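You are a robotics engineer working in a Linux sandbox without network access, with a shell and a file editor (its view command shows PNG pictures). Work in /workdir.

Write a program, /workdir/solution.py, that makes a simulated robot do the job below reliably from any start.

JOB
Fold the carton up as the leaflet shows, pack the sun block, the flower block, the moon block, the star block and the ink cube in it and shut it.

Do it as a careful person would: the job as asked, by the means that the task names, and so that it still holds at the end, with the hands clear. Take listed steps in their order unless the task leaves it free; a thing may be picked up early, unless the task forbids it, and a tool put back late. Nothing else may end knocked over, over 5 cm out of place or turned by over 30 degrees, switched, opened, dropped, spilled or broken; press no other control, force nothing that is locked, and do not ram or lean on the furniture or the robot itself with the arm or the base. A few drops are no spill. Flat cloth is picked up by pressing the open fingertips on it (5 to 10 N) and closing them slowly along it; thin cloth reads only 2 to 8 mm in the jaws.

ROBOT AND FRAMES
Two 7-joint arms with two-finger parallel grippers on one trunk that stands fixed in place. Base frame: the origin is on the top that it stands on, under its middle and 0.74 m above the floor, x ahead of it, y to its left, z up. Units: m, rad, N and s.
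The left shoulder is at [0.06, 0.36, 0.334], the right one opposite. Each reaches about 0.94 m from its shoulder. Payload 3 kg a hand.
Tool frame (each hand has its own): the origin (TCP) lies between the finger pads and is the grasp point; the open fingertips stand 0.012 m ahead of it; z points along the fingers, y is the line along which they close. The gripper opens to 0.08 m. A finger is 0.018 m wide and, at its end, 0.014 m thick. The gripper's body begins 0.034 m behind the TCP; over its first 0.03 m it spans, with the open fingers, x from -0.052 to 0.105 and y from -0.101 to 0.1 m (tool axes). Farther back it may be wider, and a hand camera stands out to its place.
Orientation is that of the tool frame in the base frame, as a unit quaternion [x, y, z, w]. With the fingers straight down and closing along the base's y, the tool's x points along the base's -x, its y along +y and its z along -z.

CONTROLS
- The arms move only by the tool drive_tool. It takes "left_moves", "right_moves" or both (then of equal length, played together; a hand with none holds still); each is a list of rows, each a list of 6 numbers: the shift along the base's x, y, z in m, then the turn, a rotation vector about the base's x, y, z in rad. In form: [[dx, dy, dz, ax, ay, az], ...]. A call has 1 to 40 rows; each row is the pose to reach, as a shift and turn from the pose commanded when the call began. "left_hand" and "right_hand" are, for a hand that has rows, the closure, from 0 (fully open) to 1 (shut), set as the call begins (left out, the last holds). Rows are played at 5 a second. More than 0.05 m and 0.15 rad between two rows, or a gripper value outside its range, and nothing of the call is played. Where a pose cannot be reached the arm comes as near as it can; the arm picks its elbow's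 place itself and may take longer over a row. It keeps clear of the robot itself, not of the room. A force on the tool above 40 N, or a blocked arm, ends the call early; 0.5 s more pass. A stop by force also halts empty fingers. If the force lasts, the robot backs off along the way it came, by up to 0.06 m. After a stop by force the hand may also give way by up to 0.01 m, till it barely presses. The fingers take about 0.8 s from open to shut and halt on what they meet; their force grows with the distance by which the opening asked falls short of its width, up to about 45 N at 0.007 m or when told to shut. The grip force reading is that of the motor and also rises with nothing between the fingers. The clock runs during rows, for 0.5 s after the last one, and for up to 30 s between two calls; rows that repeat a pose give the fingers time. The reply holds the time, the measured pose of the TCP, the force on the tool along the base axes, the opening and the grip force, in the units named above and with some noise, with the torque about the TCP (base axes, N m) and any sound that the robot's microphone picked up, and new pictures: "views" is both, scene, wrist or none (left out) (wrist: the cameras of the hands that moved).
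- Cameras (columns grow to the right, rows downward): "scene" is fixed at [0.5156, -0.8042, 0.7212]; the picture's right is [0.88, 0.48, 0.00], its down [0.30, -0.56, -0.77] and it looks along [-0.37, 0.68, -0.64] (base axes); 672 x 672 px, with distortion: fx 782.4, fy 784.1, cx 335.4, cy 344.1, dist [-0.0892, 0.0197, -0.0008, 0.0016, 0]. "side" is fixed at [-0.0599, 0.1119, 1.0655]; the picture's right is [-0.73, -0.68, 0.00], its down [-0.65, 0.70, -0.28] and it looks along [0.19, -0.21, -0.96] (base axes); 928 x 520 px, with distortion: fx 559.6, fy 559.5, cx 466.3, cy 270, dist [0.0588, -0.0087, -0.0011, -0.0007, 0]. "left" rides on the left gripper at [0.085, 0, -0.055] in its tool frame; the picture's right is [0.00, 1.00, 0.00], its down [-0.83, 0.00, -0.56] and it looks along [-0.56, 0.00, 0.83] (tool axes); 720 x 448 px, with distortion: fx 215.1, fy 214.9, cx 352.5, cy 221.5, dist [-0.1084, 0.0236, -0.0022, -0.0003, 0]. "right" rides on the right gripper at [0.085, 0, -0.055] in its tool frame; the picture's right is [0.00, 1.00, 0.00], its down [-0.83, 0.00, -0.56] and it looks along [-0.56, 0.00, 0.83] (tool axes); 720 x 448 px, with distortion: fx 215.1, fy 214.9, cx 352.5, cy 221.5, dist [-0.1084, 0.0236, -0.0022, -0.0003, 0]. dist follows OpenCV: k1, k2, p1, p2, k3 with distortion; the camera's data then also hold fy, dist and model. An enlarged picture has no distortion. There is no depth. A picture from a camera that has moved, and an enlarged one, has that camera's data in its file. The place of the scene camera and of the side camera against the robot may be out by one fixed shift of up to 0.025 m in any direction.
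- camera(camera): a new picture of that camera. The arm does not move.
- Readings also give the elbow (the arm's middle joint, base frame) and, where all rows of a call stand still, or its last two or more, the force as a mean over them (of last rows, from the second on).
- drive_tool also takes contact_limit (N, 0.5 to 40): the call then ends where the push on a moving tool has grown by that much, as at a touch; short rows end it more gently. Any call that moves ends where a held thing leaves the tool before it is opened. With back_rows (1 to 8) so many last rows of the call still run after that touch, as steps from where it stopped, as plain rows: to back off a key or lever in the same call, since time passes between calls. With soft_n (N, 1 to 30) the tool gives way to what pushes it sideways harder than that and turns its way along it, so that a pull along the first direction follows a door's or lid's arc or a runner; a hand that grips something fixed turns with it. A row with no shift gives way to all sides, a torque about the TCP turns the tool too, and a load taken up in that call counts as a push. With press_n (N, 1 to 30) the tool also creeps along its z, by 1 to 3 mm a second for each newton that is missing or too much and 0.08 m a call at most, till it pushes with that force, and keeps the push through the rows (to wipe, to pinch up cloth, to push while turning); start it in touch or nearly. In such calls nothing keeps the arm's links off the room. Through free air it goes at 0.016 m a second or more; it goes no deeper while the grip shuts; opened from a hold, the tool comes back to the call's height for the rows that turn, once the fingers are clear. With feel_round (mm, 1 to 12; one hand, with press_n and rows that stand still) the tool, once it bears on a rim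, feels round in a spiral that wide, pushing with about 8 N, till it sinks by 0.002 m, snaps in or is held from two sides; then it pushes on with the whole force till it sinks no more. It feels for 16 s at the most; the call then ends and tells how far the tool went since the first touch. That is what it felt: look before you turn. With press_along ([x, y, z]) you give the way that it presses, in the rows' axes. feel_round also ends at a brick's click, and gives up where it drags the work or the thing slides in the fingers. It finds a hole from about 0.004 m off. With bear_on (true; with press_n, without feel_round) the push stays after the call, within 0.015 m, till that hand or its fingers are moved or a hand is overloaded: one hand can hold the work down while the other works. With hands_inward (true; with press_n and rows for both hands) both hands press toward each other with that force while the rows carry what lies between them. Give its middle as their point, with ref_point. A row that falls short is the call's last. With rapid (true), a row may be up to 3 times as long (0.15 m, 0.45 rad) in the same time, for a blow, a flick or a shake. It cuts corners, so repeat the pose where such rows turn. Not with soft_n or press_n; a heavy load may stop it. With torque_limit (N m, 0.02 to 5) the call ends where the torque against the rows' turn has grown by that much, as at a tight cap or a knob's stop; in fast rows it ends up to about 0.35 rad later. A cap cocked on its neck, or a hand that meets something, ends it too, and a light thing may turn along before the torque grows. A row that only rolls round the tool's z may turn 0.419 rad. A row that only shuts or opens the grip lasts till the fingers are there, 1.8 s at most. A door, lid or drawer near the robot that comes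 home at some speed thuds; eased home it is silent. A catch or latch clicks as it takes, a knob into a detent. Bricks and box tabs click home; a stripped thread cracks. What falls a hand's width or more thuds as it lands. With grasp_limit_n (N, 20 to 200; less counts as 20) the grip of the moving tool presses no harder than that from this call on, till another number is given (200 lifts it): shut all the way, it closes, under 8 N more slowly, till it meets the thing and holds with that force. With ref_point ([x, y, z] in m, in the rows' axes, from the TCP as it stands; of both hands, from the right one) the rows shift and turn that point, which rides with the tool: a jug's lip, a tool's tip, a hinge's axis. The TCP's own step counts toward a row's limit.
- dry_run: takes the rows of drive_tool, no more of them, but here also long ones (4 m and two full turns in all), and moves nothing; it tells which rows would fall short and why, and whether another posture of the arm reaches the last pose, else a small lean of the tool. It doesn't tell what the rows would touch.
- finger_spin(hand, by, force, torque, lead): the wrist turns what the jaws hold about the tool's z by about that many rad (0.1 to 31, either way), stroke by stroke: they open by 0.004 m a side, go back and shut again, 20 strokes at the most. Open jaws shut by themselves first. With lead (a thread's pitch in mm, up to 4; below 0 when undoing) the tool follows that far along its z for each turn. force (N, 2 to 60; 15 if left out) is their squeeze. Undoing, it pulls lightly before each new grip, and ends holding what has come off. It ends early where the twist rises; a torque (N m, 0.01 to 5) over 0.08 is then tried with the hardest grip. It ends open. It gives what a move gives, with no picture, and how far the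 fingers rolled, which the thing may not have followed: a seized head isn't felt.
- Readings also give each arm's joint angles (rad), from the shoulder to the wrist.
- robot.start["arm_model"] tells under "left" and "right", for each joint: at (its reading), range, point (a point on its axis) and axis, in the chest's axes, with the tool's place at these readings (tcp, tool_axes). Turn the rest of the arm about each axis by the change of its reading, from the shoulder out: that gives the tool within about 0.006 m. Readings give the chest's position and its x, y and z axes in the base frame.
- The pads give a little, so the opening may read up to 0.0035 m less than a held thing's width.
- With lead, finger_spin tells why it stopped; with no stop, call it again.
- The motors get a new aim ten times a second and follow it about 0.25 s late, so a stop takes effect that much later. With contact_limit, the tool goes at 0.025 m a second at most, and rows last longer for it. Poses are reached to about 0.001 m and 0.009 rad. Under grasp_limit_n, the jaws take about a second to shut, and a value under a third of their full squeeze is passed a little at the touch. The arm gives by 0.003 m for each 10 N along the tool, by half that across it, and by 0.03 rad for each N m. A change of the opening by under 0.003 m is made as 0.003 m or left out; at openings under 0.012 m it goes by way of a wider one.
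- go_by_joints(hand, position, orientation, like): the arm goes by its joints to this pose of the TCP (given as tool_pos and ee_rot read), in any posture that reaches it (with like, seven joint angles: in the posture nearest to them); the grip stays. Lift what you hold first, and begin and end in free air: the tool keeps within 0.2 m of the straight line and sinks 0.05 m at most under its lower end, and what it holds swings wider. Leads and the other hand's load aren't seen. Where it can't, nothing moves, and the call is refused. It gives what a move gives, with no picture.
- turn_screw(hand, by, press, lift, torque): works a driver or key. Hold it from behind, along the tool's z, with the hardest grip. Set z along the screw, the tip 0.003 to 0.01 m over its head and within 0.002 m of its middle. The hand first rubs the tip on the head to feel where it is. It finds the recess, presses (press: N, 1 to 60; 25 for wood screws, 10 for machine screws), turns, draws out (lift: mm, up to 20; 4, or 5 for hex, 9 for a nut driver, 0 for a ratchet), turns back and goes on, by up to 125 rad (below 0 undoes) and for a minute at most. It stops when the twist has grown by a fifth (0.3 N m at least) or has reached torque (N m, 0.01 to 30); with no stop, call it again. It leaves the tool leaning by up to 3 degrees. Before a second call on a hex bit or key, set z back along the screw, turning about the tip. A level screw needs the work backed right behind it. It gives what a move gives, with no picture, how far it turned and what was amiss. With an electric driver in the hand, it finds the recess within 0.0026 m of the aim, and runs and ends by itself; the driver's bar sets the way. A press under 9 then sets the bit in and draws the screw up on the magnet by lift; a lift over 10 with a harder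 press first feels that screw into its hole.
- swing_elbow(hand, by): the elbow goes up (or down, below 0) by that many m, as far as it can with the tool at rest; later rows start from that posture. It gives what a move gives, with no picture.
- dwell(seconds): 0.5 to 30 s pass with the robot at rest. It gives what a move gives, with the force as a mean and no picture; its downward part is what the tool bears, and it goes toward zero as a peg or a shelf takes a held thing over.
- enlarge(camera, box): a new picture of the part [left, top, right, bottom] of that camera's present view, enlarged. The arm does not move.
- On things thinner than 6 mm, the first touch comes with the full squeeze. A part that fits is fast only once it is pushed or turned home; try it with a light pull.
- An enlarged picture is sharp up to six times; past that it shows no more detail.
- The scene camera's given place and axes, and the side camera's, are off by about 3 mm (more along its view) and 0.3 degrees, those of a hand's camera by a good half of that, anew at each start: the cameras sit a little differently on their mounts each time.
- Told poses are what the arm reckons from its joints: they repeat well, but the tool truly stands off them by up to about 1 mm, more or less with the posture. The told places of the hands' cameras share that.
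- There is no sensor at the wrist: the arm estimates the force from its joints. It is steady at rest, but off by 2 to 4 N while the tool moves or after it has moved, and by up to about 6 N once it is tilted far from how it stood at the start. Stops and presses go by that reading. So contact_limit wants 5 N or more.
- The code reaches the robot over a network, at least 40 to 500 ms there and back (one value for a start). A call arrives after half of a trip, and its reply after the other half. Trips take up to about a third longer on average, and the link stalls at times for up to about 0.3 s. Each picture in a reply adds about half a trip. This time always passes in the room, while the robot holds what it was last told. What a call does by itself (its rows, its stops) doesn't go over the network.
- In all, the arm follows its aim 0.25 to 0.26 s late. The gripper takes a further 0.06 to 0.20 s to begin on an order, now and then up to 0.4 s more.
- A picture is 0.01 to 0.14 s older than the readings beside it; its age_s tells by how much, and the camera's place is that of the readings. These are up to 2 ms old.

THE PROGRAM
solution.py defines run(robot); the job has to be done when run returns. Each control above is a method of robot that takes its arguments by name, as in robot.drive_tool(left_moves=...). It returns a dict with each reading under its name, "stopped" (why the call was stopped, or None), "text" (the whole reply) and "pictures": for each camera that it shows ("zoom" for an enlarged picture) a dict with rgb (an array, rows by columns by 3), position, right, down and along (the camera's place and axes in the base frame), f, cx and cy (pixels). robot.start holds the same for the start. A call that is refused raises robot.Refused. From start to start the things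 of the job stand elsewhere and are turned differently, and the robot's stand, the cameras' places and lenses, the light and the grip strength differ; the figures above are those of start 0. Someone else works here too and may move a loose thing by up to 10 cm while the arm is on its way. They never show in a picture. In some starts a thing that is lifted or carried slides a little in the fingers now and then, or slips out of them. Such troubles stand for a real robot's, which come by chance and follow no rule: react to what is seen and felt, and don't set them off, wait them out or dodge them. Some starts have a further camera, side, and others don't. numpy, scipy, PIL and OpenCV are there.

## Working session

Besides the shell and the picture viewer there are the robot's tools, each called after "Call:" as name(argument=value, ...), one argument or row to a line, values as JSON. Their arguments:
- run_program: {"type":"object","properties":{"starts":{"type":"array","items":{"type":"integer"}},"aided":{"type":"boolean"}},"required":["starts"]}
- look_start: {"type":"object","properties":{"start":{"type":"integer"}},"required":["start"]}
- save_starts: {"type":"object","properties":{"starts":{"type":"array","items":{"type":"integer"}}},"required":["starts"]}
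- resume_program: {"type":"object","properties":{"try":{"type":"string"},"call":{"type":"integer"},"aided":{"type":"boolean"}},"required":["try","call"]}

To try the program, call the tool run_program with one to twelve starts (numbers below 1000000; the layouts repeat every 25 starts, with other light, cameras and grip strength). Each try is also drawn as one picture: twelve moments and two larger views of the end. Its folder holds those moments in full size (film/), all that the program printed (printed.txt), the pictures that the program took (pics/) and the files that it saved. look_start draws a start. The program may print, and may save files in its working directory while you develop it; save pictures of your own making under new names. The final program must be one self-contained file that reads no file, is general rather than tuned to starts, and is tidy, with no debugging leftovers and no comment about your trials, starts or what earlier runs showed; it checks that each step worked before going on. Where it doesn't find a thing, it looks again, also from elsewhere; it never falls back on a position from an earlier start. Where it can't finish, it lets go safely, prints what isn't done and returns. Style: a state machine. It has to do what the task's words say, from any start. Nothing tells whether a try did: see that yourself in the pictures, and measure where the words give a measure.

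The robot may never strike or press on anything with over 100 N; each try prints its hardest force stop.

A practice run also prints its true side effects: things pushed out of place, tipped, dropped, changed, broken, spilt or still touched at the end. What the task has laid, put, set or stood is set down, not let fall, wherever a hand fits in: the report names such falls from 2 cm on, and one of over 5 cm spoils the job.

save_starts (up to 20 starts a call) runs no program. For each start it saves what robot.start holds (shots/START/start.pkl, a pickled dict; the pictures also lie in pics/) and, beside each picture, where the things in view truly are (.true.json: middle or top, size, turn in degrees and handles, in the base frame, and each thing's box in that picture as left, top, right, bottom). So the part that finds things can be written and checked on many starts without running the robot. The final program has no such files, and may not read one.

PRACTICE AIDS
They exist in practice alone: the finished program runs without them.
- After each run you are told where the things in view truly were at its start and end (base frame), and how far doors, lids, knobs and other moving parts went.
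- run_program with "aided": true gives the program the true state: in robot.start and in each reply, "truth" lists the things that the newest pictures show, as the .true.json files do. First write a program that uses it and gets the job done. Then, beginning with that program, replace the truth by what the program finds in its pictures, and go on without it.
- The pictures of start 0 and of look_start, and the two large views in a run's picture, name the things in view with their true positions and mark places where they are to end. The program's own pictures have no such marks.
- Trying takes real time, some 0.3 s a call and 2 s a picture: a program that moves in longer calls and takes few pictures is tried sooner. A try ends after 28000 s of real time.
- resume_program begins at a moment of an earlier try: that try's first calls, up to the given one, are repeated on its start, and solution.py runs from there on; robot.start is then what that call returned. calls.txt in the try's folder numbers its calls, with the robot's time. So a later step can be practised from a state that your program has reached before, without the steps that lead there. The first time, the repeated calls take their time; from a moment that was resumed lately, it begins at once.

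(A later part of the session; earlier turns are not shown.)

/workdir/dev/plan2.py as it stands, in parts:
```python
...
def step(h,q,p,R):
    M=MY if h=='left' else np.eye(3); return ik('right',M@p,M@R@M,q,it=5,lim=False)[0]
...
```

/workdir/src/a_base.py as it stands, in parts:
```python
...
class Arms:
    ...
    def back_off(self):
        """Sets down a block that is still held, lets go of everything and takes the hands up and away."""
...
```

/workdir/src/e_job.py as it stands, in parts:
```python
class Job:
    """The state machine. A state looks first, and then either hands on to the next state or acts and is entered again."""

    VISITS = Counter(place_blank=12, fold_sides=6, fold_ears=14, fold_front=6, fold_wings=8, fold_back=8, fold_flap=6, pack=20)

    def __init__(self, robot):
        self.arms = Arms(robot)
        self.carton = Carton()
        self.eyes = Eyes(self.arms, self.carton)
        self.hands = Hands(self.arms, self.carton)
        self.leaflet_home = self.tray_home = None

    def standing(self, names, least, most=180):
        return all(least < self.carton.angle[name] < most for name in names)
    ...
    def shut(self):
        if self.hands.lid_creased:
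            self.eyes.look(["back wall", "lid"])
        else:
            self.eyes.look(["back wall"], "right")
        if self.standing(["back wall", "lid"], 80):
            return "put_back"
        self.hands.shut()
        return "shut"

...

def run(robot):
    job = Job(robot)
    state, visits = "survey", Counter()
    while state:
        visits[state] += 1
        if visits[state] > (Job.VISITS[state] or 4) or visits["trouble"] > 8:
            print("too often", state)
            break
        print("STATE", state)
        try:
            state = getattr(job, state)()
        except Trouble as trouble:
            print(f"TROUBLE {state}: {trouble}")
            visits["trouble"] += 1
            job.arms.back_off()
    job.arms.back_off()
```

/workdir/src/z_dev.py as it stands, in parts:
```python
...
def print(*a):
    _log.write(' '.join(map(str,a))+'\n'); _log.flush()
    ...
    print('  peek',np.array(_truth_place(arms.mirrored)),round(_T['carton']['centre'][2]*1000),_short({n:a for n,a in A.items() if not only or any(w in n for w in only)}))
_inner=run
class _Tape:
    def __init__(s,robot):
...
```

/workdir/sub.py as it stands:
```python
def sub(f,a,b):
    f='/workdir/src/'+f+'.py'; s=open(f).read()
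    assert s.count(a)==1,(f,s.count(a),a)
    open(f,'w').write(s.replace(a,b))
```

Call:
resume_program(
  try="089_start257",
  call=352,
  aided=true,
)

```text
start 257: the program ran to its end; ended at 1007 s after 55 calls; force stops 0; side effects: order tray was pushed out of place; picture: runs/103_start257/film.png
truly, at the start (base frame, m): carton middle [0.107, -0.188, 0.002], turned 162.0 degrees; sun block middle [0.035, 0.104, 0.014], turned -85.0 degrees; carton inside top [0.107, -0.19, 0.003], turned 162.0 degrees; flower block middle [0.096, 0.109, 0.014], turned -85.0 degrees; moon block middle [0.218, 0.119, 0.014], turned -85.0 degrees; star block middle [0.278, 0.125, 0.014], turned -85.0 degrees; ink cube middle [0.157, 0.114, 0.014], turned -85.0 degrees; yellow t-shirt middle [0.481, 0.3, 0.036], its own corners (two of the hem, then the upper outer ends) [[0.402, 0.295, 0.005], [0.474, 0.303, 0.005], [0.53, 0.201, 0.005], [0.426, 0.376, 0.005]], the middle of its top edge [0.565, 0.277, 0.009], 20% lying open; blue basket middle [0.478, 0.29, 0.04], turned -90.0 degrees; box folding leaflet middle [0.401, -0.256, 0.133], turned -91.0 degrees; carton left front ear middle [0.238, -0.129, 0.002], turned to -0.0 degrees (shut 90.0, open 0.0); carton left side middle [0.208, -0.222, 0.002], turned to -0.0 degrees (shut 90.0, open 0.0); order tray middle [0.157, 0.114, 0.005], turned 5.0 degrees
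truly, at the end (base frame, m): carton middle [0.272, -0.047, 0.002], turned -164.0 degrees; carton inside top [0.273, -0.048, 0.003], turned -164.0 degrees; flower block middle [0.234, -0.019, 0.013], turned -74.0 degrees; star block middle [0.244, -0.054, 0.013], turned 16.0 degrees; carton lid middle [0.274, -0.053, 0.048], turned to 94.6 degrees (shut 90.0, open 0.0); carton wall top middle [0.253, 0.019, 0.051], turned to 88.2 degrees (shut 90.0, open 0.0); carton left lid wing middle [0.347, -0.03, 0.029], turned to 90.2 degrees (shut 90.0, open 0.0); carton left side middle [0.351, -0.024, 0.026], turned to 89.6 degrees (shut 90.0, open 0.0); carton back wall middle [0.292, -0.116, 0.026], turned to 87.5 degrees (shut 90.0, open 0.0); carton lid flap middle [0.255, 0.011, 0.025], turned to 85.0 degrees (shut 90.0, open 0.0); carton inner wall middle [0.254, 0.016, 0.027], turned to 90.9 degrees (shut 90.0, open 0.0); carton front wall middle [0.252, 0.022, 0.026], turned to 89.4 degrees (shut 90.0, open 0.0); carton right lid wing middle [0.199, -0.073, 0.029], turned to 88.5 degrees (shut 90.0, open 0.0); carton right back ear middle [0.239, -0.127, 0.026], turned to 89.4 degrees (shut 90.0, open 0.0); carton right side middle [0.194, -0.069, 0.026], turned to 89.7 degrees (shut 90.0, open 0.0); box folding leaflet middle [0.538, -0.251, 0.133], turned -91.0 degrees
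truly, parts that move: carton left front ear turns from 90 (shut) to 0 (open) degrees: -0 at the start, -0 to -0 on the way, -0 at the end; carton left side turns from 90 (shut) to 0 (open) degrees: -0 at the start, -0 to 89.8 on the way, 89.6 at the end; carton left lid wing turns from 90 (shut) to 0 (open) degrees: 92.9 at the start, 90.2 to 92.9 on the way, 90.2 at the end; carton lid flap turns from 90 (shut) to 0 (open) degrees: 67.8 at the start, 51.8 to 98.6 on the way, 85 at the end; carton right lid wing turns from 90 (shut) to 0 (open) degrees: 89.7 at the start, 88.5 to 90.7 on the way, 88.5 at the end; carton lid turns from 90 (shut) to 0 (open) degrees: -0.2 at the start, -0.6 to 94.7 on the way, 94.6 at the end; carton left back ear turns from 90 (shut) to 0 (open) degrees: 84.8 at the start, 84.7 to 90 on the way, 89.4 at the end; carton wall top turns from 90 (shut) to 0 (open) degrees: 88.3 at the start, 88.2 to 88.3 on the way, 88.2 at the end
```

```bash
cd /workdir; cat runs/103*/log.txt | grep -v "camer\|go_by" | tail -n +16 | cut -c1-190
```

```text
#19 drive l=253,71,91 F=1,2,-2 op=64
#20 drive r=311,-88,67 F=-2,1,15 op=44
#21 dwell
#22 drive r=327,-133,133 F=-2,-0,2 op=44
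  peek [272. -45. 196.] 2 bw=90 l=52 f=56 fw=93 nw=90
STATE shut
#24 drive r=327,-132,140 F=-0,-0,3 op=44
#26 drive l=253,72,140 F=0,1,-2 op=64
#28 enlar
  see [272.8 -45.2 195.8] q=0.67 fw=89 wt=86 iw=94 bw=73 l=20 f=88 ns=89 nfe=90 nbe=91 nw=92 fs=89 ffe=90 fbe=84 fw=95 | err [ 0.8 -0.2 -0.2] bw:90 l:50 f:56
#32 drive r=344,-129,228 F=-0,-1,2 op=44
#33 drive r=344,-226,93 F=-1,-0,2 op=44
#36 drive l=348,74,73 F=0,1,-0 op=80
#37 drive l=351,67,33 F=0,1,-1 op=80
#38 drive r=308,-98,94 F=1,-1,1 op=44
#39 drive r=306,-87,83 F=2,-3,3 op=44
#40 drive l=341,99,78 F=0,1,-1 op=80
#41 drive r=305,-84,77 F=0,-2,3 op=44
#43 drive l=230,53,78 F=0,0,-1 op=64
#44 drive l=240,17,79 F=-0,2,-2 op=64
#45 drive l=239,18,70 F=2,0,-1 op=64 r=304,-82,72 F=-1,-2,6 op=44
#46 drive l=248,78,92 F=0,-1,-2 op=64
#47 drive r=304,-81,65 F=-1,-1,6 op=44
#48 dwell
#49 drive r=321,-125,133 F=1,1,3 op=44
  peek [272. -47. 196.] 2 bw=88 l=95 f=85 fw=90 nw=89
STATE shut
#51 drive r=321,-125,140 F=-0,-0,2 op=44
#53 drive l=248,79,140 F=-1,1,-2 op=64
#55 enlar
  see [273.2 -46.2 196. ] q=0.69 fw=89 wt=86 iw=94 bw=88 l=100 f=88 ns=89 nfe=90 nbe=91 nw=92 fs=89 ffe=90 fbe=84 fw=95 | err [ 1.2  0.8 -0. ] l:95 fbe:89 fw:90
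```

```bash
cd /workdir; python3 - <<'F'
from sub import sub
s=open('src/e_job.py').read()
s=s[:s.index('def run(robot):')]+'''def run(robot):
    job, visits = Job(robot), Counter()
    state = "survey"
    while state and visits[state] < STATES[state].visits and visits[Trouble] < MOST_TROUBLES:
        visits[state] += 1
        try:
            state = getattr(job, state)()
        except Trouble as trouble:
            print(f"Trouble while trying to {STATES[state].task}: {trouble}")
            visits[Trouble] += 1
            job.arms.back_off()
    job.arms.back_off()
    if state:
        print("Not done:", "; ".join(step.task for step in list(STATES.values())[list(STATES).index(state):]))
'''
open('src/e_job.py','w').write(s)
sub('e_job','''class Job:
''','''State = namedtuple("State", "task visits")
STATES = {
    "survey": State("find the carton", 3),
    "clear_leaflet": State("slide the leaflet aside", 5),
    "clear_tray": State("slide the tray aside", 5),
    "place_blank": State("drag the blank between the arms", 16),
    "fold_sides": State("fold up the side walls", 6),
    "fold_ears": State("fold in the ears", 14),
    "fold_front": State("roll the front wall over and latch it", 6),
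    "fold_wings": State("fold up the lid's wings", 8),
    "fold_back": State("fold up the back wall", 8),
    "fold_flap": State("fold the lid's flap", 6),
    "pack": State("pack the blocks", 20),
    "shut": State("shut the lid", 6),
    "move_box": State("push the box back", 5),
    "return_tray": State("put the tray back", 5),
    "return_leaflet": State("put the leaflet back", 5),
}
MOST_TROUBLES = 12


class Job:
''')
sub('e_job','''    VISITS = Counter(place_blank=12, fold_sides=6, fold_ears=14, fold_front=6, fold_wings=8, fold_back=8, fold_flap=6, pack=20)

''','')
s=open('src/e_job.py').read().replace('put_back','move_box'); open('src/e_job.py','w').write(s)
z=open('src/z_dev.py').read()
z=z.replace("_inner=run\n","""def _announce(name):
    f=getattr(Job,name)
    def g(self): print('STATE',name); return f(self)
    setattr(Job,name,g)
for _n in STATES: _announce(_n)
_inner=run
""")
open('src/z_dev.py','w').write(z)
F
cat sm; cat lv; sed -i "s/        print('STATE',state)\n//" my; ./mk
```

```text
#!/bin/bash
# sm RUN : troubles and the last state of each try
for f in /workdir/runs/$1*; do echo "== $(basename $f) $(date -r $f/solution.py +%H:%M)-$(date -r $f/log.txt +%H:%M) $(grep -c '^#' $f/log.txt) calls; $(grep '^STATE' $f/log.txt | cut -d' ' -f2 | uniq -c | awk '{printf "%s%s ",substr($2,index($2,"_")+1,5),$1}')"
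awk '/^#/{n=$1} /TROUBLE|too often|Error|heard: [^c]/{print n,$0}' $f/log.txt | cut -c1-130 | head -${2:-5}; done
#!/bin/bash
# lv RUN : live part of a log, a call and its peek to a line
f=$(ls -d /workdir/runs/$1*|tail -1); sed -n '/=== live/,$p' $f/log.txt | grep -v ' camer$' | cut -c1-170 | awk '/^  peek/{sub(/  peek/,""); printf " |%s",$0; next}{printf "\n%s",$0}'; echo
ok None
```

```bash
cd /workdir; sed -i 's/TROUBLE|too often|Error/Trouble|Not done|Error/' sm; cp -r src bak/src_1120
```

```text
(no output)
```

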